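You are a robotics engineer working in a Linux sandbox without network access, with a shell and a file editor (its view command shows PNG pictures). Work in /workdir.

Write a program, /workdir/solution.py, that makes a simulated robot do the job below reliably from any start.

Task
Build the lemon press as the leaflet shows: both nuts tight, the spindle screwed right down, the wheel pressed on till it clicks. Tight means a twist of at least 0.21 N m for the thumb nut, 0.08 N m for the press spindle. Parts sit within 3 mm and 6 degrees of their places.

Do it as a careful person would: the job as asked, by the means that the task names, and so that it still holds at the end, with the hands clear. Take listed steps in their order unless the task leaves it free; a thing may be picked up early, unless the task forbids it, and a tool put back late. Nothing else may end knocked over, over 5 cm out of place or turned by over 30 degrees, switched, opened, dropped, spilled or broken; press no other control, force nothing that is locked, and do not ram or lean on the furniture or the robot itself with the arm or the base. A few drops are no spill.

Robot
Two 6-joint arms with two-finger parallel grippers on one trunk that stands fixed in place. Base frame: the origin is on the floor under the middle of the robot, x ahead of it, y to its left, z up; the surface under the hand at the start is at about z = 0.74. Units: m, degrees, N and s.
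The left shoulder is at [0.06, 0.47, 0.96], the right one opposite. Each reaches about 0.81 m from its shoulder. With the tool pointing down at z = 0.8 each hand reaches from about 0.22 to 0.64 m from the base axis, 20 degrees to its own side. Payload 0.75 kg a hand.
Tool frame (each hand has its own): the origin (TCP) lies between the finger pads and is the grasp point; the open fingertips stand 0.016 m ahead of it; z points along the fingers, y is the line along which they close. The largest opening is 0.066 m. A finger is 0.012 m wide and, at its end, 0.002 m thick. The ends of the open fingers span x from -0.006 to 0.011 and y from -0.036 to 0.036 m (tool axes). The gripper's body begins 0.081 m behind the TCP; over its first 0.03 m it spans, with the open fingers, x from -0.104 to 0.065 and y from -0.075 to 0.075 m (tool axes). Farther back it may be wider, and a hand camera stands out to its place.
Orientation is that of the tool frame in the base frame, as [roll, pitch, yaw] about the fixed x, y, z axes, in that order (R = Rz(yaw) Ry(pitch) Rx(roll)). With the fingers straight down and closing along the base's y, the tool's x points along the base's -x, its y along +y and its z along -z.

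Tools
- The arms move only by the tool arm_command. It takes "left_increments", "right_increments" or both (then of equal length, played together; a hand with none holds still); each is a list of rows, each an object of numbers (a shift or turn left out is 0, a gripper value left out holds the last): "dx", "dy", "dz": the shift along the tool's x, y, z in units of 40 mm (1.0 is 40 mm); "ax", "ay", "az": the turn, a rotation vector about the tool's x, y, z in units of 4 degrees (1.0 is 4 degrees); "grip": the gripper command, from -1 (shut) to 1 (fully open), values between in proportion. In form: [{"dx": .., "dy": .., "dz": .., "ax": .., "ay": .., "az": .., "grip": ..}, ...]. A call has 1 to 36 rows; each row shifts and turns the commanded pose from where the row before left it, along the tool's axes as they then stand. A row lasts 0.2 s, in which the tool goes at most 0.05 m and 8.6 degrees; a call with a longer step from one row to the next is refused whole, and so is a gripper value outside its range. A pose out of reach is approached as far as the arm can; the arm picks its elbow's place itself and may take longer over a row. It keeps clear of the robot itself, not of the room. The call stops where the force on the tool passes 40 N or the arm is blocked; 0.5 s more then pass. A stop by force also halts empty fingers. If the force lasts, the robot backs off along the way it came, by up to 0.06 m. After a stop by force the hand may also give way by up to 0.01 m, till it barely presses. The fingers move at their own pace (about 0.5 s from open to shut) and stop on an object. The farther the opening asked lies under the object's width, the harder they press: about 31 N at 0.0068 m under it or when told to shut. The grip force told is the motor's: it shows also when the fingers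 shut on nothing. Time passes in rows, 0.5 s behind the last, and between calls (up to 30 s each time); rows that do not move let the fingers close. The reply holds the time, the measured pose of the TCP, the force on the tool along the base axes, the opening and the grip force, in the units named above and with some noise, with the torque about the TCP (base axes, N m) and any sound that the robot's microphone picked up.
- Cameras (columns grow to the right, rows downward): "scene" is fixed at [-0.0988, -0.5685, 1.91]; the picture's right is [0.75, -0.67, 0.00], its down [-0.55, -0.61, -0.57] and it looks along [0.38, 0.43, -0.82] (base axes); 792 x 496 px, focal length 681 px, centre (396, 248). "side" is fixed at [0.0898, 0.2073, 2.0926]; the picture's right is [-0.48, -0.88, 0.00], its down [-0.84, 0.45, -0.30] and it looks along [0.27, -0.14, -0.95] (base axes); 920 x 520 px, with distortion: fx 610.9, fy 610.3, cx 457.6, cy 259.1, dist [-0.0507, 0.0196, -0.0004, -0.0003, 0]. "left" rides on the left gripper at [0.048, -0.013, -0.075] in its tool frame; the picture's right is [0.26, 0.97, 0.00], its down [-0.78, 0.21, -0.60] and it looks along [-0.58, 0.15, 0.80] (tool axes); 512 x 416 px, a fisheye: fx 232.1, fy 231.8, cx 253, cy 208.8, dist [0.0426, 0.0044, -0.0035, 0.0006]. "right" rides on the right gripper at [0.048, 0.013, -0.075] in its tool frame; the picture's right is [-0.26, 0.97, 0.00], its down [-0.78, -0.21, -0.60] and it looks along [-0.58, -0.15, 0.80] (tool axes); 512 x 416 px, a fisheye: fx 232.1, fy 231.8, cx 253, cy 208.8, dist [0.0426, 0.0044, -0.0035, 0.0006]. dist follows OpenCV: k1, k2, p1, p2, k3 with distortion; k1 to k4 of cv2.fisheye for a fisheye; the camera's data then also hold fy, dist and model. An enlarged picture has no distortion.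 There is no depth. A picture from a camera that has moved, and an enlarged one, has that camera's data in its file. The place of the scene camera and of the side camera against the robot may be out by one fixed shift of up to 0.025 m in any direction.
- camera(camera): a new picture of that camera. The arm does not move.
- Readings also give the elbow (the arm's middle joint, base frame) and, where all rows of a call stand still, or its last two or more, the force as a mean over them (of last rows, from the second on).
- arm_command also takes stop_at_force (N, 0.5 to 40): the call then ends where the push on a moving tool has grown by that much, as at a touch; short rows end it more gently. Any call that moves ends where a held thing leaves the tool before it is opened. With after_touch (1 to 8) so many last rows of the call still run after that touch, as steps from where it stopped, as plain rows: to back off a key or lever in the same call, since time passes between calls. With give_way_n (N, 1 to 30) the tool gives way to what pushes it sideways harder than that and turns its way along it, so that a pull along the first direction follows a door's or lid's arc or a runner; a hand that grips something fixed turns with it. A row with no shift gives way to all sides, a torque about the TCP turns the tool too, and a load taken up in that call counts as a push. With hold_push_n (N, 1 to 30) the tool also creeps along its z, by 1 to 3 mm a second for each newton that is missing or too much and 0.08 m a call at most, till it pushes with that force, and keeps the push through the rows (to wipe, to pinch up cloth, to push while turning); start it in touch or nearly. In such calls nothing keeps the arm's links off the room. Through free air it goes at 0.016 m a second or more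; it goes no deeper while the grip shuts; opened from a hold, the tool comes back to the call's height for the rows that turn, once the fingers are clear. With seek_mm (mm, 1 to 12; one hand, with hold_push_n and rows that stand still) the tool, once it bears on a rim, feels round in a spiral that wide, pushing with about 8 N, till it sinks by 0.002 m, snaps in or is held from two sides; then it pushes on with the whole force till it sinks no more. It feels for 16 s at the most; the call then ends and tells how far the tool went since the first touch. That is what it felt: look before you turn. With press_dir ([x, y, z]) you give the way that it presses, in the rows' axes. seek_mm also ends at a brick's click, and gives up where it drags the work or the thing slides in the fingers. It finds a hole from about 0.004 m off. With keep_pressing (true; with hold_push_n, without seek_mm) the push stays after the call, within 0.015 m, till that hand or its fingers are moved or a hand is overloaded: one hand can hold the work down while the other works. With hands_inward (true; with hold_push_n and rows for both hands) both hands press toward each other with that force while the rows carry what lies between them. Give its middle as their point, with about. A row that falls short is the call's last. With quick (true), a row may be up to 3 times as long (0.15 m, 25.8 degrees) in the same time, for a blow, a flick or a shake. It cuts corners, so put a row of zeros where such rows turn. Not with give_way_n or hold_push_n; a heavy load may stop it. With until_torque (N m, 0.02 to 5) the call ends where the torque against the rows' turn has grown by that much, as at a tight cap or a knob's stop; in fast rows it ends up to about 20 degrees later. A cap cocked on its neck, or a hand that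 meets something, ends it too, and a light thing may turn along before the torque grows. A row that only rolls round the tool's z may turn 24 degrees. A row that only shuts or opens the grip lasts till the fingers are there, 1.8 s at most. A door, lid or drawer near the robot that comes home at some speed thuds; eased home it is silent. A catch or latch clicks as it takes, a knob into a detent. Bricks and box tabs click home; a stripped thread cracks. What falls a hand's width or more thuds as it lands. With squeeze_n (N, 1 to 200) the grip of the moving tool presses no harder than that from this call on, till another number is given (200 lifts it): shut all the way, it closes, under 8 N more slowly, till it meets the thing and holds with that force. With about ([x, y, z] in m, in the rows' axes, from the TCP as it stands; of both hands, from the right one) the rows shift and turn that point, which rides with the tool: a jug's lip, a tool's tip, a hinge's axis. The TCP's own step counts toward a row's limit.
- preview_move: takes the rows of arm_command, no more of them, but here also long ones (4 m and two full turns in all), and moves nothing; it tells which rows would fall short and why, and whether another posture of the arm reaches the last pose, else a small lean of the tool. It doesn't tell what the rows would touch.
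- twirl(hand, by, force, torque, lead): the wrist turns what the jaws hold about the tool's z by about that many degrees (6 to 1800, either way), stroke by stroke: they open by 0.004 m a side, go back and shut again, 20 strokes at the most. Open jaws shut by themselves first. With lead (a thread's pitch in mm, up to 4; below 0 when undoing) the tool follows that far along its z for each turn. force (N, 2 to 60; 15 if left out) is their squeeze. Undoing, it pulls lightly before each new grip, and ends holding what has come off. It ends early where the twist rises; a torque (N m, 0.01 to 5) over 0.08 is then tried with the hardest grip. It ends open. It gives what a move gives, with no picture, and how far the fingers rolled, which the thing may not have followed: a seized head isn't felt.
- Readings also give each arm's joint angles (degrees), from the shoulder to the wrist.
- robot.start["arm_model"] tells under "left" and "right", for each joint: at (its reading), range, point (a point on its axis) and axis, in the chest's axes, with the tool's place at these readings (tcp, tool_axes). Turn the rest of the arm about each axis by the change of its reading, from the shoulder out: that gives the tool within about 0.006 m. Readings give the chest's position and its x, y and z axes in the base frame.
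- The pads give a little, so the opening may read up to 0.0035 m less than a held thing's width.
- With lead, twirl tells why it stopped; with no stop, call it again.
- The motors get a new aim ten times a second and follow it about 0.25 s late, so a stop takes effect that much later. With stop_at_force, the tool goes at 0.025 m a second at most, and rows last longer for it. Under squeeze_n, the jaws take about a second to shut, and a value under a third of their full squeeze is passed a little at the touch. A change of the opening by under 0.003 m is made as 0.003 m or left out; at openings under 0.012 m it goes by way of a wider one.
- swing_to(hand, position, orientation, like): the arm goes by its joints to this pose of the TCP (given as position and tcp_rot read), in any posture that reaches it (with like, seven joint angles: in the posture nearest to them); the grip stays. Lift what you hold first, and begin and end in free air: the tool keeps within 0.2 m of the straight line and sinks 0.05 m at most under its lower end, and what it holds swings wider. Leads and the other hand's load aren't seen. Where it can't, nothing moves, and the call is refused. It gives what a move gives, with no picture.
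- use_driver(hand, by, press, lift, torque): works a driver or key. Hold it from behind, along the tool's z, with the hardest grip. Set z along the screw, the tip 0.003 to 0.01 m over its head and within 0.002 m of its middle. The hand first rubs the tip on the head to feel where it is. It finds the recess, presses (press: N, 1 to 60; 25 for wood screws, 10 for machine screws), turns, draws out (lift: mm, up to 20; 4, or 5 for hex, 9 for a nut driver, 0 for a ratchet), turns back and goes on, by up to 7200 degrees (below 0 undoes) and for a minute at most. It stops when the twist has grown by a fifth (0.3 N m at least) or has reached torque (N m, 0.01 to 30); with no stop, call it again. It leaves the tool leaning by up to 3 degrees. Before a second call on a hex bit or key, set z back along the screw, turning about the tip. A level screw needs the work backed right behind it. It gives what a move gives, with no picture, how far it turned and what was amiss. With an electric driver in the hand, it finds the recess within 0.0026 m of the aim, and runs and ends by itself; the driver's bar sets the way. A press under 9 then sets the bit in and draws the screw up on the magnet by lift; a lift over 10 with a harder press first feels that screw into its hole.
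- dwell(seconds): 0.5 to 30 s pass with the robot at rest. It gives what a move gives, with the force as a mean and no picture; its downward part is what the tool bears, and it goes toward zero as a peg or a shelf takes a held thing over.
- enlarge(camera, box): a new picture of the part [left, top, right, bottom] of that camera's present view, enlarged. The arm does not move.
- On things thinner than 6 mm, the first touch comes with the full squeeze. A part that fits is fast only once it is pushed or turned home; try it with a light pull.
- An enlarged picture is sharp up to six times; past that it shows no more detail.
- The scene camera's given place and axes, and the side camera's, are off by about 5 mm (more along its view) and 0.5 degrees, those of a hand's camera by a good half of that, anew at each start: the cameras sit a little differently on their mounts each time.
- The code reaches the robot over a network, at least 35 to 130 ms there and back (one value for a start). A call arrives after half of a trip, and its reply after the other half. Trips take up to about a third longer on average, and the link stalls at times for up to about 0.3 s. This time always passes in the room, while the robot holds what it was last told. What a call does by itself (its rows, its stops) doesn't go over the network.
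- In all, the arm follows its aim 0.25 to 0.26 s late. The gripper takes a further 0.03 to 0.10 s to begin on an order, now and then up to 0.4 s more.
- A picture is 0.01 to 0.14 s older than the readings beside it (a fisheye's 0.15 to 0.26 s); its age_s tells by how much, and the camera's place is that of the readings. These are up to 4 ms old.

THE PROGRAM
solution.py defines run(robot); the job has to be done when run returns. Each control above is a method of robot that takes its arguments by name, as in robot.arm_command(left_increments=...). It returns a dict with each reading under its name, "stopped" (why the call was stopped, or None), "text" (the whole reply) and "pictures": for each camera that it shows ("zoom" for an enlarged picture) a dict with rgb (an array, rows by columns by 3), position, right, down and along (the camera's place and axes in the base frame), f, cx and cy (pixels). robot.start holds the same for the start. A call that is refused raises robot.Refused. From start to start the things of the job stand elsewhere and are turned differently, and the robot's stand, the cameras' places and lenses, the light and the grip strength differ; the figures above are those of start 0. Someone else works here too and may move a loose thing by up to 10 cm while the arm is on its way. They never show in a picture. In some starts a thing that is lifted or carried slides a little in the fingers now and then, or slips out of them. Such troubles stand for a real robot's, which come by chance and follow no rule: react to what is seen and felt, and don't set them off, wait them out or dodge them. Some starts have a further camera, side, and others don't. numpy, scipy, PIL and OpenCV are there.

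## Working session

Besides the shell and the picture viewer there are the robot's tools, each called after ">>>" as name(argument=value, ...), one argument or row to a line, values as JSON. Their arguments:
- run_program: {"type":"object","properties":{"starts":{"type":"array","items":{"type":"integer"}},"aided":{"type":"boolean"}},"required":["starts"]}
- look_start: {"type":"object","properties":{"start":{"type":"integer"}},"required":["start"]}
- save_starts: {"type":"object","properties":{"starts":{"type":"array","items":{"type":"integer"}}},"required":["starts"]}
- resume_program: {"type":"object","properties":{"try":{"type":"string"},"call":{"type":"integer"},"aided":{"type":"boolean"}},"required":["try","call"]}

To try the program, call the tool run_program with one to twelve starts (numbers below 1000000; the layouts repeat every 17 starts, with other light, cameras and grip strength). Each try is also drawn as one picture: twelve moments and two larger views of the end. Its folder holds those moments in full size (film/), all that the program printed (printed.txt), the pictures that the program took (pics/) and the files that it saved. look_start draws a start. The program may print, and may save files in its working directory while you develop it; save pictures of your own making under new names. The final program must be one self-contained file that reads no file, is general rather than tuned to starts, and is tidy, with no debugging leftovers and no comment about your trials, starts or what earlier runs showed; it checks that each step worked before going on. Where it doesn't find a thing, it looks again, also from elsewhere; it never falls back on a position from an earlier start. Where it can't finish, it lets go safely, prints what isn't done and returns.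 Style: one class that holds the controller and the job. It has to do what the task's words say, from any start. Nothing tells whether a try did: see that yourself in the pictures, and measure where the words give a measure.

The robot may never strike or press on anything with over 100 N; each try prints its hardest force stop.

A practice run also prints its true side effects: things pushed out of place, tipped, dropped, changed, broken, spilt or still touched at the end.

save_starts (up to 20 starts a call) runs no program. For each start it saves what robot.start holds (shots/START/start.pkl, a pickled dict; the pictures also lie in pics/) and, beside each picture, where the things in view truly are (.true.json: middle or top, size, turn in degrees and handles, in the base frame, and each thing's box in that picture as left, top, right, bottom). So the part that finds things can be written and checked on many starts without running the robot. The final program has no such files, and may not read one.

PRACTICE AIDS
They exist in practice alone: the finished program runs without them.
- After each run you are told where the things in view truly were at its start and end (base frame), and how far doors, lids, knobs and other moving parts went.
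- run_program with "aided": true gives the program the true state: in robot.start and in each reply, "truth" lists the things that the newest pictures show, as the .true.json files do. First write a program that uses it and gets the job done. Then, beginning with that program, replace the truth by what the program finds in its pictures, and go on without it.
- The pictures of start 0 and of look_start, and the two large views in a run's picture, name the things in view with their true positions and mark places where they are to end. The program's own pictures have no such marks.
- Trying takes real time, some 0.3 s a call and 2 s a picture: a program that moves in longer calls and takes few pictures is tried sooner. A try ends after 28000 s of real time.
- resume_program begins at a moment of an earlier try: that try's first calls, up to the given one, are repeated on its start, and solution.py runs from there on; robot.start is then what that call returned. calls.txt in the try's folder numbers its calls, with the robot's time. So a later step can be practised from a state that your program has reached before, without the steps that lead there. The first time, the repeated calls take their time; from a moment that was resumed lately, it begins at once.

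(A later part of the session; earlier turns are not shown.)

```bash
cd /workdir && ls && wc -l src/*.py && cat ff.py
```

```text
aims.py
allcases.py
an.py
build.py
case.py
cases
cfg.py
core.py
core_bg.py
dev0.py
dev1.py
dims.py
drops.py
e1.py
e2.py
e3.py
e4.py
ed.py
exp1.py
exp2.py
exp3.py
exp4.py
exp5.py
exp6.py
exp7.py
exp8.py
explib.py
ff.py
final.py
kin.py
lay
log.txt
m2.sh
m3.py
m4.py
mock.py
mont.py
off.py
off_bg.py
pics
plot.py
replay.py
runs
scene.py
shots
show.py
solution.py
src
src_020
src_021
start0
t1.py
t10.py
t11.py
t12.py
t13.py
t14.py
t15.py
t16.py
t17.py
t18.py
t19.py
t2.py
t20.py
t21.py
t22.py
t23.py
t24.py
t25.py
t26.py
t27.py
t27bg.py
t28.py
t29.py
t3.py
t30.py
t31.py
t32.py
t33.py
t34.py
t35.py
t36.py
t37.py
t38.py
t39.py
t4.py
t40.py
t41.py
t42.py
t43.py
t44.py
t45.py
t46.py
t47.py
t48.py
t49.py
t5.py
t50.py
t51.py
t52.py
t53.py
t54.py
t55.py
t6.py
t60.py
t61.py
t62.py
t63.py
t64.py
t65.py
t66.py
t7.py
t8.py
t9.py
top.py
txt.py
v
   149 src/10_geometry.py
   304 src/20_shapes.py
    55 src/25_grasps.py
   161 src/30_belief.py
   189 src/40_vision.py
   206 src/45_find.py
   146 src/50_motion.py
   217 src/55_plan.py
   311 src/60_handling.py
    97 src/65_screw.py
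   284 src/70_job.py
  2119 total
# free-pose finder prototype
from case import *
def novelty(self, view, body):
    def odds(colour):
        share = self.colour_map(view, colour)
        return share / (1.02 - share)
    self.revisit(view)
    known, covered, strange = np.zeros((3, *view.image.shape[:2]), np.float32)
    for other in self.bodies:
        if other.kind in RESTINGS and other is not body and not self.is_missing(other):
            outline = cv2.dilate(self.silhouette(view, [other]), np.ones((5, 5)))
            known, covered = np.max([known] + [outline * odds(colour) for colour in set(other.shape.colours)], axis=0), np.maximum(covered, outline)
    pixels = self.project(view.picture, place_points(invert(self.where(view.camera)), self.clutter))
    strange[tuple(np.int32(pixels[self.in_frame(view.picture, pixels)]).T[::-1])] = 1
    strange, maps = cv2.morphologyEx(strange, cv2.MORPH_CLOSE, np.ones((25, 25))), {}
    for colour in set(body.shape.colours):
        widespread = cv2.morphologyEx(cv2.blur(odds(colour), (9, 9)), cv2.MORPH_OPEN, np.ones((int(7 * body.shape.half.min()),) * 2))
        chance = odds(colour) / (odds(colour) + np.max([known, STRANGE * strange * odds(colour), 2 * widespread], axis=0) + 1)
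        maps[colour] = np.maximum(2 * chance - 1, 0.4 * covered - 1) * (1 - self.colour_map(view, "dark"))
    return maps
STRANGE=0.7
def free_guesses(self, body, views, restings):
    shape, chance = body.shape, np.random.default_rng(0)
    picks = spread_out(shape.skin, 90)
    points, normals, colours = shape.skin[picks] - shape.middle, shape.normals[picks], shape.colours[picks]
    looks = []
    for view in views:
        maps = novelty(self, view, body)
        looks.append((view, invert(self.where(view.camera)), {c: cv2.GaussianBlur(m, (0, 0), 1.2) for c, m in maps.items()}))
    def sample(view, to_camera, image, places):
        return cv2.remap(image, self.project(view.picture, place_points(to_camera, places)).astype(np.float32), None, cv2.INTER_LINEAR, borderValue=0)
    def turns_of(trials, resting):
        return (Rotation.from_rotvec(trials[:, 3:] * [1, 1, 0]) * Rotation.from_rotvec(trials[:, 3:] * UP)).as_matrix() @ resting[:3, :3]
    def scores(trials, resting):
        turns, middles = turns_of(trials, resting), trials[:, :3]
        places, total = points @ turns.transpose(0, 2, 1) + middles[:, None], 0
        for view, to_camera, maps in looks:
            toward = invert(to_camera)[:3, 3] - middles
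            if length(toward[0]) < 450:
                facing = np.maximum(0, np.einsum("nij,ni->nj", turns, unit(toward)) @ normals.T)
                total += sum((sample(view, to_camera, maps[c], places[:, colours == c]) * facing[:, colours == c]).sum(axis=1) for c in maps)
        height = places[..., 2].min(axis=1) - TABLE
        return 4 * total / len(picks) + np.minimum(0.05 * height, -0.002 * height) - 0.4 * length(trials[:, 3:5]) ** 2
    grid = np.stack(np.meshgrid(np.arange(self.front, 800, 5), np.arange(-700, self.left_edge, 5), indexing="ij"), axis=-1)
    layers = []
    heights = range(5, 100, 12)
    for z in heights:
        g = np.dstack([grid, np.full(grid.shape[:2], TABLE + z)])
        vote = sum(sample(v, t, np.max(list(m.values()), axis=0), g) * (length(g - invert(t)[:3, 3]) < 450) for v, t, m in looks)
        layers.append(cv2.GaussianBlur(np.float32(np.maximum(0, vote) ** 2), (0, 0), shape.radius / 20) * (1 - z / 200))
    best, level = np.max(layers, axis=0), np.argmax(layers, axis=0)
    found = []
    for _ in range(4):
        i, j = np.unravel_index(best.argmax(), best.shape)
        seed = np.r_[grid[i, j], TABLE + heights[level[i, j]]]; vote = best[i, j]
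        best[length(grid - grid[i, j]) < shape.radius + 10] = 0
        for resting, _ in restings:
            trials = np.r_[seed, 0, 0, 0] + chance.normal(0, [0.4 * shape.radius] * 2 + [8, 0.25, 0.25, 9], (1200, 6))
            for step in np.geomspace(0.25, 0.02, 12):
                trials = trials[np.argsort(-scores(trials, resting))[:20]]
                trials = np.vstack([trials, trials.repeat(10, axis=0) + chance.normal(0, step, (200, 6)) * ([0.7 * shape.radius] * 3 + [1] * 3)])
            pose = shift(*trials[0, :3]); pose[:3, :3] = turns_of(trials, resting)[0]
            found.append((scores(trials[:1], resting)[0], pose @ shift(*-shape.middle), vote))
    return sorted(found,key=lambda x:-x[0]), looks
if __name__ == '__main__':
    rows = []
    for f in sys.argv[1:]:
        b, body, views, rest = load_case(f); t0 = time.time()
        found, looks = free_guesses(b, body, views, rest); print(f, f'{time.time()-t0:.1f}s')
        recall = b.remember(); res = []; done = []
        for s, p, v in found:
            m = place_points(p, body.shape.middle)
            if any(length(m - q) < 6 and abs(z @ p[:3, 2]) > .97 for q, z in done) or len(done) > 3: continue
            done.append((m, p[:3, 2])); b.put(body, None, p, [4, 4, 6, 6, 6, 6]); sh = []
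            for rnd in range(2):
                if rnd: q = body.pose; recall(); b.put(body, None, q, [2, 2, 3, 3, 3, 3])
                sh = []
                for w in views:
                    b.revisit(w)
                    if length(b.where(w.camera)[:3, 3] - m) < 450: sh.append((b.observe(w, body), *b.resemblance(w, [body])))
            sh = np.array(sh).reshape(-1, 4); res.append((np.sum(np.clip(sh[:, 0] - .5, -.15, 1) * sh[:, 1]), body.pose))
            print(f'   {s:.2f} E {res[-1][0]:.2f}', m.round(), p[:3, 2], '->', place_points(body.pose, body.shape.middle).round(), body.pose[:3, 2], 'share', sh[:, 0], 'match', sh[:, 2]); recall()
        p = max(res, key=lambda x: x[0])[1]; ims = []
        for view, tc, maps in looks[:3]:
            px = b.project(view.picture, place_points(tc @ p, body.shape.skin[::3])); c = np.int32(px.mean(0)).clip([70, 70], [442, 346])
            im = view.picture['rgb'][..., ::-1].copy(); m = cv2.cvtColor(np.uint8(127 + 127 * np.max(list(maps.values()), axis=0)), cv2.COLOR_GRAY2BGR)
            for x, y in np.int32(px + .5).clip(0, [511, 415]): im[y, x] = 255, 0, 255
            ims += [cv2.resize(a[c[1] - 70:c[1] + 70, c[0] - 70:c[0] + 70], (170, 170)) for a in (im, m)]
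        rows.append(np.hstack(ims + [ims[0] * 0] * (6 - len(ims))))
    cv2.imwrite('v/a.png', np.vstack(rows))
```

```bash
cd /workdir && cat src/45_find.py && cat src/70_job.py
```

```text
    # ------------------------------------------------------------------------------------------------ finding

    @staticmethod
    def colour_map(view, colour):
        """How likely each pixel has a colour. Dark pixels, those of the robot, tell nothing."""
        if not view.colours:
            image = np.log(view.image + 8)
            features = np.dstack([image[..., 0] - image[..., 1], image[..., 2] - image[..., 1], image[..., 1]])
            arm = view.camera.parent
            lit = features[image[..., 1] > 4]
            if arm.table_colour is None:
                blueness = lit[:, 1] - np.abs(lit[:, 0] + 0.15)
                arm.table_colour = np.median(lit[blueness > np.percentile(blueness, 85)], axis=0)
            alike = lit[length((lit - arm.table_colour) / [0.06, 0.06, 0.8]) < 1]
            if len(alike) > 8000:
                arm.table_colour = np.median(alike, axis=0)
            features -= arm.table_colour
            match = {name: sum(np.exp(-0.5 * np.sum(np.square((features - mean) / spread), axis=2))
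                               for mean, spread in np.float32(looks)) for name, looks in COLOURS.items()}
            shares = {name: value / (value + 0.06 + (name != "table") * match["table"]) for name, value in match.items()}
            shares["dark"] = np.clip((arm.table_colour[2] - 1.0 - image.max(axis=2)) / 0.25, 0, 1)
            view.colours = {name: np.uint8(255 * share + 0.5) for name, share in shares.items()}
        return view.colours[colour] / np.float32(255)

    def members(self, body):
        """The body and all that it carries."""
        return [body] + [member for other in self.bodies if other.parent is body for member in self.members(other)]

    def skin_of(self, body, pose):
        """Points, normals and colours of the skin of a body and all that it carries, with the body at a pose."""
        move = pose @ invert(self.where(body))
        parts = [(member.shape, move @ self.where(member)) for member in self.members(body)]
        return (np.vstack([place_points(at, shape.skin) for shape, at in parts]),
                np.vstack([shape.normals @ at[:3, :3].T for shape, at in parts]),
                np.concatenate([shape.colours for shape, _ in parts]))

    def template(self, body, resting):
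        """Some points of a resting body and of the table around it, as (point, colour, weight)."""
        points, normals, colours = self.skin_of(body, resting)
        picks = np.flatnonzero(normals[:, 2] > -0.3)
        picks = picks[spread_out(points[picks] * [1, 1, 0.5], 70)]
        plan = np.zeros((160, 160), np.uint8)
        plan[tuple(np.round(points[:, :2].T / 2).astype(int) + 80)] = 1
        distance = cv2.distanceTransform(1 - cv2.morphologyEx(plan, cv2.MORPH_CLOSE, np.ones((3, 3))), cv2.DIST_L2, 5)
        halo = at_height(2.0 * (np.argwhere(np.abs(distance - 3.2) < 0.5) - 80), 0)
        halo = halo[spread_out(halo, 50)]
        return ([(points[k], colours[k], 1 / len(picks)) for k in picks]
                + [(point, "table", 1 / len(halo)) for point in halo])

    def colour_fit(self, view, colour, palette=(), covered=0):
        """How well a colour fits each pixel that no other thing covers, and what a pixel counts that cannot be seen.
        As a thing hides parts of itself, the other colours of its palette fit nearly as well."""
        dark, unseen = self.colour_map(view, "dark"), 0.55 if colour == "table" else 0.25
        fits = np.max([self.colour_map(view, colour)] + [0.8 * self.colour_map(view, other) for other in palette
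                                                         if "table" not in (colour, other)], axis=0)
        return np.maximum(fits * (1 - covered) * (1 - dark), unseen * np.maximum(dark, covered)), unseen

    def layer(self, view, grid, fits, unseen):
        """The fit of a colour at each point of a grid in the room."""
        pixels = self.project(view.picture, place_points(invert(self.where(view.camera)), grid)).astype(np.float32)
        return cv2.remap(fits, pixels, None, cv2.INTER_LINEAR, borderValue=unseen)

    def candidates(self, view, body, resting, period):
        """The poses of a resting body at which its colours fit a view best, as (score, pose, view)."""
        self.revisit(view)
        camera, cell, found = self.where(view.camera), 3.0, []
        height = camera[2, 3] - TABLE
        centre = camera[:2, 3] + 0.6 * height * camera[:2, 2]
        size, pad = 2 * int((60 + 0.7 * height) / cell) + 1, int((length(body.shape.corners).max() + 25) / cell)
        ticks = (np.arange(size + 2 * pad) - size // 2 - pad) * cell
        grid = np.stack(np.meshgrid(centre[0] + ticks, centre[1] + ticks, [TABLE], indexing="ij"), axis=-1)[:, :, 0]
        table = cv2.morphologyEx(np.uint8(self.layer(view, grid, *self.colour_fit(view, "table")) > 0.6), cv2.MORPH_OPEN, np.ones((5, 5)))
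        if table.any():
            cv2.fillConvexPoly(table, cv2.convexHull(cv2.findNonZero(table)), 1)
        on_top = cv2.distanceTransform(table, cv2.DIST_L2, 3)[pad:-pad, pad:-pad] * cell > 0.5 * body.shape.half[:2].min()
        covered = self.silhouette(view, [other for other in self.bodies if other.kind in RESTINGS and self.root_of(other) is not body])
        points, colours, weights = zip(*self.template(body, resting))
        keys = [(colour, 5 * round(point[2] / 5)) for point, colour in zip(points, colours)]
        fits = {colour: self.colour_fit(view, colour, set(colours), covered) for colour in set(colours)}
        layers = {(colour, z): self.layer(view, grid + z * UP, *fits[colour]) for colour, z in set(keys)}
        for yaw in np.linspace(0, period, 4 * int(period * RADIAN * body.shape.radius / 28) or 1, endpoint=False):
            within, around = np.zeros((2, size, size), np.float32)
            cells = np.round(turned(np.array(points)[:, :2], yaw) / cell).astype(int) + pad
            for (i, j), key, weight in zip(cells, keys, weights):
                total = around if key[0] == "table" else within
                total += weight * layers[key][i:i + size, j:j + size]
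            score = np.sqrt(within * around)
            for i, j in np.argwhere(on_top & (score > 0.52) & (score == cv2.dilate(score, np.ones((9, 9))))):
                found.append((score[i, j], on_table(*grid[i + pad, j + pad, :2], yaw) @ resting, view))
        return found

    def silhouette(self, view, bodies):
        """The pixels of a view that these bodies cover."""
        covered, to_camera = np.zeros(view.image.shape[:2], np.uint8), invert(self.where(view.camera))
        for body in bodies:
            pose = to_camera @ self.where(body)
            for corners in (place_points(pose, corners) for corners, _ in body.shape.solids if length(pose[:3, 3]) < 1000):
                if unit(corners)[:, 2].min() > -0.2:
                    cv2.fillConvexPoly(covered, cv2.convexHull(np.int32(self.project(view.picture, corners) + 0.5)), 1)
        return covered

    def resemblance(self, view, bodies):
        """How much of a body shows in a view, how far that has its colours, and how far its outline ends them.
        Colours that cannot be made out count as a poor match."""
        to_camera = invert(self.where(view.camera))
        colours = {name: self.colour_map(view, name) for name in {"dark", "table"}.union(*(body.shape.colours for body in bodies))}
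        outline = self.silhouette(view, bodies)
        shown, matching = [], []
        for member in bodies:
            shape, pose = member.shape, to_camera @ self.where(member)
            facing = np.sum(unit(invert(pose)[:3, 3] - shape.skin) * shape.normals, axis=1) > 0.25
            picks = np.flatnonzero(facing)[::max(1, facing.sum() // 150)]
            own = [screen for screen in self.screens(view.camera, member) if screen[2] < 0]
            pixels = self.project(view.picture, place_points(pose, shape.skin[picks]))
            column, row = np.int32(pixels + 0.5).clip(0, np.subtract(outline.shape[::-1], 1)).T
            lit = self.in_frame(view.picture, pixels) & (colours["dark"][row, column] < 0.5)
            seen = lit & self.visible(view, shape, pose, shape.skin[picks], own)
            shown += list(lit)
            matching += [(colours[name][r, c], 0.4 if name == "steel" else 1.0)
                         for name, r, c in zip(shape.colours[picks][seen], row[seen], column[seen])]
        distance = cv2.distanceTransform(1 - outline, cv2.DIST_L2, 3)
        halo = (distance > 2) & (distance < 5) & (colours["dark"] < 0.5)
        if len(matching) < 10 or halo.sum() < 10:
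            return 0.0, 0.27, 0.0
        fits, weights = np.transpose(matching)
        return np.mean(shown), np.average(fits, weights=weights), colours["table"][halo].mean()

    def remember(self):
        """A function that takes the belief back to what it is now."""
        covariance, errors = self.covariance.copy(), [(arm.joints, arm.errors.copy()) for arm in self.arms.values()]
        places = [(body.parent, body.pose) for body in self.bodies]

        def recall():
            self.covariance = covariance.copy()
            for arm, (joints, values) in zip(self.arms.values(), errors):
                arm.joints, arm.errors = joints, values.copy()
            for body, place in zip(self.bodies, places):
                body.parent, body.pose = place
        return recall

    def evidence(self, view, body):
        """Updates the belief from a view that may show the body. Positive if it does, negative if it should and does not."""
        self.revisit(view)
        distance = length(self.where(body)[:3, 3] - self.where(view.camera)[:3, 3])
        if distance > 450 + body.shape.radius:
            return 0.0
        shown, *at_first = self.resemblance(view, self.members(body))
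        if shown < 0.5:
            return 0.0
        recall = self.remember()
        share = self.observe(view, body)
        shown, matching, outline = self.resemblance(view, self.members(body))
        score = min(share + matching + outline - 1.9, 4 * (matching - 0.5))
        if score <= 0 or not share:
            recall()
            score = np.clip(sum(at_first) - 1.55, -0.3, 0)
        return score * shown ** 2 * 350 / max(distance, 200)

    def guesses(self, body, views, resting, period):
        """The likeliest distinct poses of a body that rests in one way, as (score, pose, view)."""
        others = cKDTree(self.obstacles(body, *self.arms.values())[len(self.clutter):])
        ranked = sorted((guess for view in views for guess in self.candidates(view, body, resting, period)), key=lambda guess: -guess[0])
        recall, found = self.remember(), []
        for score, pose, view in ranked:
            if len(found) == 40 or score < ranked[0][0] - 0.22:
                break
            moves = [length(place_points(pose - other[1], body.shape.corners)) for other in found]
            if (all(move.max() > 12 + 0.3 * body.shape.radius for move in moves) and sum(move.min() < 25 for move in moves) < 3
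                    and np.mean(others.query(place_points(pose, body.shape.skin[::9]))[0] < 8) < 0.25):
                self.revisit(view)
                body.parent, body.pose = None, pose
                found.append((2 * score + sum(self.resemblance(view, self.members(body))[1:]), pose, view))
        recall()
        return sorted(found, key=lambda guess: -guess[0])[:10]

    def find(self, body, views, restings):
        """Searches views for a body that rests on the table. True if it was found; the belief then holds it."""
        guesses = [guess for resting in restings for guess in self.guesses(body, views, *resting)]
        recall = best = self.remember()
        best_score = 0.15
        for _, pose, first in guesses:
            self.revisit(first)
            self.put(body, first.camera, invert(self.where(first.camera)) @ pose, np.zeros(6))
            self.put(body, None, pose, FLAT * [6, 6, 0, 0, 0, 220 / body.shape.radius], kept=FLAT)
            score = self.evidence(first, body)
            if score > -0.15:
                score += sum(self.evidence(view, body) for view in views if view is not first)
            if score > best_score:
                best, best_score = self.remember(), score
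            recall()
        best()
        if best is not recall and body is self.pan:
            self.find_spout(views)
        self.revisit(self.latest)
        return best is not recall

    def find_spout(self, views):
        """The pan looks much the same from all four sides; its spout tells which way it stands."""
        spout, scores = self.pan.shape.skin[self.pan.shape.skin[:, 1] < -75], np.zeros(4)
        quarters = [self.pan.pose @ turn("z", angle) for angle in range(0, 360, 90)]
        for view in views:
            self.revisit(view)
            grid = np.array([place_points(pose, spout) for pose in quarters])
            scores += self.layer(view, grid, *self.colour_fit(view, "cream")).mean(axis=1)
        self.put(self.pan, None, quarters[scores.argmax()], FLAT * 0.5, kept=FLAT)

    # ---------------------------------------------------------------------------------------------- searching

    def view_from(self, arm, pose):
        self.park(self.other(arm))
        self.travel(arm, pose, None if arm.held else WIDEST)
        return self.look(arm)

    def scan(self, stations):
        """Views of the table from those stations at which the hands have room."""
        poses = [(self.arms[side], shift(x, sign * y, z) @ turn("y", 180 - tilt) @ turn("z", sign * twist))
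                 for side, sign in zip(BOTH, (-1, 1)) for x, y, z, tilt, twist in stations]
        return [self.view_from(arm, pose) for arm, pose in poses
                if self.room(arm, pose, WIDEST, self.obstacles(*self.arms.values()), arm.held) > 20]

    def survey(self):
        """Finds the parts and what else stands on the table, and calibrates the arms on them.
        A part that stays hidden is searched for again when its turn comes."""
        views, missing = [], [body for body in self.bodies if body.kind in RESTINGS and body.parent is None]
        for stations in STATIONS:
            if missing:
                views += self.scan(stations)
                for view in views[::2]:
                    self.revisit(view)
                    for finger in view.camera.parent.fingers:
                        self.observe(view, finger)
                missing = [body for body in missing if not self.find(body, views, RESTINGS[body.kind][:1])]
        if self.is_missing(self.base):
            raise self.Trouble("the base cannot be found")
        self.map_clutter(views)

    def look_round(self, spot):
        """Views of a spot from up to three sides, by the hand that is nearer to it."""
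        arm, views = min(self.arms.values(), key=lambda arm: length(spot - SHOULDER[arm.side]) + 150 * bool(arm.held)), []
        for twist in (0, 70, -70):
            poses = [leaning(arm.side, spot, tilt, twist) @ shift(z=-distance) for distance in (140, 210, 280) for tilt in range(0, 49, 12)]
            pose = next((pose for pose in poses if self.effort(arm, [pose]) < np.inf
                         and self.room(arm, pose, WIDEST, self.obstacles(arm), arm.held) > 25), None)
            if pose is not None:
                views.append(self.view_from(arm, pose))
        return views

    def count_sightings(self, views, test, *arguments):
        count = 0
        for view in views:
            self.revisit(view)
            count += test(view, *arguments)
        self.revisit(self.latest)
        return count

    def search_near(self, body, spot, restings):
        """Looks for a body round a spot: where it is believed to be, in the places made for it, and on the table."""
        views = self.look_round(spot)
        if body.parent is None and self.count_sightings(views, self.sight, body) > 1:
            return True
        for parent, pose in body.places:
            if length(self.where(parent)[:3, 3] - spot) < 200:
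                self.put(body, parent, pose, np.zeros(6))
                if not self.count_sightings(views, self.sight, self.root_of(parent)):
                    self.search(self.root_of(parent))
                if self.count_sightings(views, self.confirm, body, *SEAT_DOUBTS) > 1:
                    return True
        self.put(body, None, AWAY, np.zeros(6))
        body.rise = RISE
        return self.find(body, views, restings)

    def search(self, body):
        """Looks for a body near where it last was, then all over the table."""
        if not self.is_missing(body):
            body.last_seen = self.where(body)
        restings = RESTINGS[body.kind]
        if body.last_seen is not None:
            restings = [(turn("z", yaw_of(body.last_seen @ invert(resting)) - period / 2) @ resting, period) for resting, period in restings]
            if self.search_near(body, body.last_seen[:3, 3] * [1, 1, 0] + (TABLE + 30) * UP, restings):
                return
        if not any(self.find(body, self.scan(stations), restings) for stations in STATIONS):
            raise self.Trouble(f"the {body.kind} cannot be found")
        skin = self.skin_of(body, body.pose)[0]
        own = cKDTree(skin[:, :2]).query(self.clutter[:, :2])[0] < 22
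        if self.clutter[own, 2].max(initial=0) < skin[:, 2].max() + 60:
            self.clutter = self.clutter[~own]

    # ------------------------------------------------------------------------------------------------ the base

    def base_path(self, target, bend):
        """Poses of the base on its way to a target; the bend tells how late it moves sideways."""
        start = self.where(self.base)
        step = np.r_[target[:2, 3] - start[:2, 3], yaw_of(invert(start) @ target)]
        return [on_table(*np.r_[start[:2, 3], yaw_of(start)] + step * [share, share ** bend, share ** bend])
                for share in np.linspace(0, 1, 25)]

    def awkwardness(self, pose, most_overhang=21):
        """How badly a base at this pose suits the arms: the left works upright all over the pan, the right at its rod."""
        left, right = (arm.parent.pose[:2, 3] for arm in self.arms.values())
        left, right, rod = length(np.array([pose[:2, 3] - left, pose[:2, 3] - right, (pose @ shift(ROD_OFFSET))[:2, 3] - right]))
        overhang = self.front - place_points(pose, self.base.shape.corners[:12])[:, 0].min()
        return (2 * max(0, left - 535) + 0.5 * max(0, right - 570) + 2 * max(0, overhang + 8) + 0.5 * abs(yaw_of(pose) + 90)
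                + 20 * max(0, left - 565) + 10 * max(0, rod - 565) + 8 * max(0, overhang - most_overhang))

    def plan_base(self):
        """The way to the handiest place that the base can be drawn to without meeting anything but the nuts."""
        others = cKDTree(self.obstacles(self.base, *self.nuts, *self.arms.values())[:, :2])
        outline = self.base.shape.points[self.base.shape.points[:, 2] < 2]
        least = min(5, others.query(place_points(self.where(self.base), outline)[:, :2])[0].min() - 1)
        targets = [on_table(*pose) for pose in itertools.product(range(320, 460, 4), range(-40, 170, 4), range(-120, -59, 10))]
        best, best_cost = None, np.inf
        for cost, target in sorted(((self.awkwardness(target, 13), target) for target in targets), key=lambda pair: pair[0]):
            if cost >= best_cost:
                break
            spare = others.query(place_points(target, outline)[:, :2])[0].min()
            cost += 2 * max(0, 25 - spare)
            if spare > 5 and cost < best_cost:
                for path in (self.base_path(target, bend) for bend in (1, 2.5, 0.5)):
                    if others.query(np.vstack([place_points(pose, outline)[:, :2] for pose in path]))[0].min() > least:
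                        best, best_cost = path, cost
                        break
        if best is None:
            raise self.Trouble("there is no room for the base within reach")
        return best

    def rod_grasp(self, arm, path):
        """The grasp of the rod on an arm's side that serves all along the base's way."""
        points = self.obstacles(*self.arms.values(), self.base)
        own = self.skin_of(self.base, path[0])[0]
        grasps = [grasp for grasp in GRASPS["base"] if (grasp.pose[0, 3] > 0) == (arm.side == "right")]
        efforts = [self.effort(arm, self.pick_poses(path[0] @ grasp.pose, 0) + self.pick_poses(path[-1] @ grasp.pose, 0))
                   + abs((path[0] @ grasp.pose)[0, 0]) for grasp in grasps]
        for k in np.argsort(efforts)[:np.isfinite(efforts).sum()]:
            pose, opening = path[0] @ grasps[k].pose, grasps[k].opening
            if (self.room(arm, pose, opening, own) > 4 and min(self.room(arm, at, opening, points) for at in self.pick_poses(pose, 0)) > 6
                    and self.room(arm, pose, opening, self.obstacles(arm, self.base)) > 25):
                return grasps[k]
        raise self.Trouble("the base's rods are out of reach")

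    def draw_base_near(self):
        """Clears the nuts out of the way and draws the base by both rods to where the hands can work upright."""
        path = self.plan_base()
        if self.awkwardness(self.where(self.base)) < self.awkwardness(path[-1]) + 22:
            return
        swept = [place_points(pose, self.base.shape.skin[::20])[:, :2] for pose in path[::3] + [on_table(self.front + 95, 10, 90)]]
        self.nuts.sort(key=lambda nut: -self.where(nut)[1, 3])
        for nut, side in zip(self.nuts, BOTH):
            if min(length(points - self.where(nut)[:2, 3]).min() for points in swept) < 40:
                self.set_aside(nut, self.goal_for(nut, None, None, sides=[side]), swept)
        arms = list(self.arms.values())
        self.park(*arms)
        try:
            for arm in arms:
                arm.grasp = self.rod_grasp(arm, path)
                self.close_in(arm, self.base, arm.grasp)
            grips = [invert(self.where(self.base)) @ self.where(arm) for arm in arms]
            path = [pose @ pose_of(share * twist_between(path[0], self.where(self.base))) for pose, share in zip(path, np.linspace(1, 0, len(path)))]
            self.play([(arm, self.aims_along(arm, [self.line(arm, pose @ grip, pose @ grip, 1)[0] for pose in path]))
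                       for arm, grip in zip(arms, grips)])
            self.play([(arm, np.linspace(arm.aim, arm.aim + self.line(arm, path[-1] @ grip, path[-1] @ grip, 1)[0] - arm.joints, 4))
                       for arm, grip in zip(arms, grips)])
        finally:
            holding = [arm for arm in arms if 2 < arm.opening < 12]
            if len(holding) == 2:
                left, right = (place_points(self.where(arm), np.array([3, 0, 4.1])) for arm in arms)
                self.put(self.base, None, on_table(*(left + right)[:2] / 2, np.arctan2(*(right - left)[1::-1]) / RADIAN),
                         FLAT * [2, 2, 0, 0, 0, 1])
            for arm in holding:
                self.play([(arm, [arm.joints + self.leads(arm, arm.joints).mean(axis=0)])])
                self.let_go(arm, arm.grasp.opening)
        for arm in arms:
            if not self.sight(self.look(arm), self.base):
                self.lost = self.base
                raise self.Trouble("the base is not where it was drawn to")
        if self.awkwardness(self.where(self.base)) > self.awkwardness(path[-1]) + 30:
            raise self.Trouble("the base has not come along")

    # ------------------------------------------------------------------------------------------------- the job

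    def fit_pan(self):
        """The base is drawn near before the pan goes on, and again after it, as the pan may have been in its way."""
        self.persist(self.draw_base_near)
        self.persist(self.carry, self.pan, self.goal_for(self.pan, self.base, shift(z=PLATE_TOP), entry=8, marks=[self.base]))
        self.persist(self.draw_base_near)

    def fit_staves(self):
        for stave, angle in zip(self.staves, range(90, 450, 36)):
            seat = turn("z", angle) @ shift(POCKET_RADIUS, 0, PAN_FLOOR) @ turn("z", 90)
            self.persist(self.carry, stave, self.goal_for(stave, self.pan, seat, entry=BOSS_TOP - PAN_FLOOR, marks=[self.base, self.pan],
                                                          play=[0.4, 0.4, 0.1, 0.5, 0.5, 1.5]))

    def fit_hoop(self):
        seat = shift(z=PAN_FLOOR + STAVE_LENGTH + 3 - HOOP_HEIGHT)
        self.persist(self.carry, self.hoop, self.goal_for(self.hoop, self.pan, seat, entry=12, drop=5, marks=[self.base, self.pan],
                                                          play=[0.7, 0.7, 0.2, 0.2, 0.2, 0]))

    def fit_ram(self):
        self.persist(self.carry, self.ram, self.goal_for(self.ram, self.pan, shift(z=BOSS_TOP), entry=54, slack=2.8,
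                                                         marks=[self.base, self.pan, self.hoop], play=[0.8, 0.8, 0.2, 0.1, 0.1, 0]))

    def fit_tubes(self):
        for tube, x in zip(self.tubes, (-ROD_OFFSET, ROD_OFFSET)):
            self.persist(self.carry, tube, self.goal_for(tube, self.base, shift(x, 0, PLATE_TOP), entry=ROD_TOP - PLATE_TOP,
                                                         marks=[self.base, self.pan]))

    def fit_beam(self):
        height = PLATE_TOP + TUBE_LENGTH
        self.persist(self.carry, self.beam, self.goal_for(self.beam, self.base, shift(z=height), entry=ROD_TOP - height,
                                                          marks=[self.base, self.pan, *self.tubes], play=[0.3, 0.3, 0.2, 0.2, 0.1, 0.2]))

    def fit_nuts(self):
        height = PLATE_TOP + TUBE_LENGTH + BEAM_HEIGHT
        for nut, x, side in zip(self.nuts, (-ROD_OFFSET, ROD_OFFSET), BOTH):
            goal = self.goal_for(nut, self.base, shift(x, 0, height), entry=ROD_TOP - height, lead_in=4.5, thread=8.7,
                                 uses=["twirl"], sides=[side], marks=[self.base, self.beam], finish=self.start_thread,
                                 pitch=1.25, torque=0.21, grip=HARD_GRIP)
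            self.persist(self.carry, nut, goal)
            self.persist(self.screw_home, nut, goal)

    def offer(self, arm, goal, seat):
        """The load stays where it is, for the other hand to take."""

    def bring_spindle(self, goal):
        """The spindle lies on its side, so the right hand takes it by the thread and offers its collar to the left.
        If it sits askew in the left hand, that hands it back first."""
        left, meeting = self.arms["left"], shift(self.where(self.base)[0, 3], 0, TABLE + 205) @ turn("x", -45)
        if not self.seated(self.spindle, goal) and not self.plan(self.spindle, self.where(self.spindle), goal):
            for side in BOTH if left.held is self.spindle else ["right"]:
                self.carry(self.spindle, self.goal_for(self.spindle, None, meeting, uses=["offer"], sides=[side], finish=self.offer))
        self.carry(self.spindle, goal)

    def fit_spindle(self):
        height = PLATE_TOP + BOSS_TOP + RAM_HEIGHT + THREAD_LENGTH
        goal = self.goal_for(self.spindle, self.base, shift(z=height), entry=PLATE_TOP + TUBE_LENGTH + BEAM_HEIGHT + THREAD_LENGTH - height,
                             thread=10.0, uses=["twirl"], sides=["left"], marks=[self.base, self.beam], finish=self.start_thread,
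                             pitch=2.0, torque=0.08, grip=LIGHT_GRIP)
        self.persist(self.bring_spindle, goal)
        self.persist(self.screw_home, self.spindle, goal)

    def press_on(self, arm, goal, seat):
        """Sets the load on its peg and presses ever harder until it clicks."""
        body = arm.held
        self.enter(arm, goal, seat)
        self.lower(arm, self.above(arm, goal, seat, 2))
        try:
            for force in (8, 13, *range(17, 40, 3)):
                if goal.loose:
                    self.push(arm, self.where(body)[:3, 3], force)
                    goal.loose = not self.has_clicked()
        except self.Trouble:
            goal.loose = not self.has_clicked()
        self.push(arm, self.where(body)[:3, 3], 0)
        if goal.loose:
            raise self.Trouble(f"the {body.kind} does not click")
        self.release(arm, goal, seat)
        self.check_seat(arm, body, goal)

    def has_clicked(self):
        return "snap" in self.latest.heard or "click" in self.latest.heard

    def fit_wheel(self):
        self.persist(self.carry, self.wheel, self.goal_for(self.wheel, self.spindle, shift(z=COLLAR_HEIGHT), entry=STUB_TOP - COLLAR_HEIGHT,
                                                           loose=True, marks=[self.base, self.beam, self.spindle], finish=self.press_on))

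    def stand_down(self):
        """Puts down what the hands still hold and takes them clear."""
        for arm in self.arms.values():
            try:
                if arm.held and arm.opening > 0.2:
                    self.put_down(arm)
                elif arm.opening < 12:
                    self.let_go(arm, 30)
                arm.held = None
                self.park(arm)
            except self.Trouble as trouble:
                print(f"The {arm.side} hand is not clear: {trouble}.")

    def build(self):
        """Goes through the leaflet's steps and tells what is not done, should one of them fail."""
        steps = [("finding the parts", self.survey), ("the pan", self.fit_pan), ("the staves", self.fit_staves),
                 ("the hoop", self.fit_hoop), ("the ram", self.fit_ram), ("the tubes", self.fit_tubes), ("the beam", self.fit_beam),
                 ("the nuts", self.fit_nuts), ("the spindle", self.fit_spindle), ("the wheel", self.fit_wheel)]
        try:
            while steps:
                steps[0][1]()
                del steps[0]
            print("The press is built.")
        except self.Trouble as trouble:
            print(f"Stopped because {trouble}. Not done: {', '.join(name for name, _ in steps)}.")
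        self.stand_down()
```

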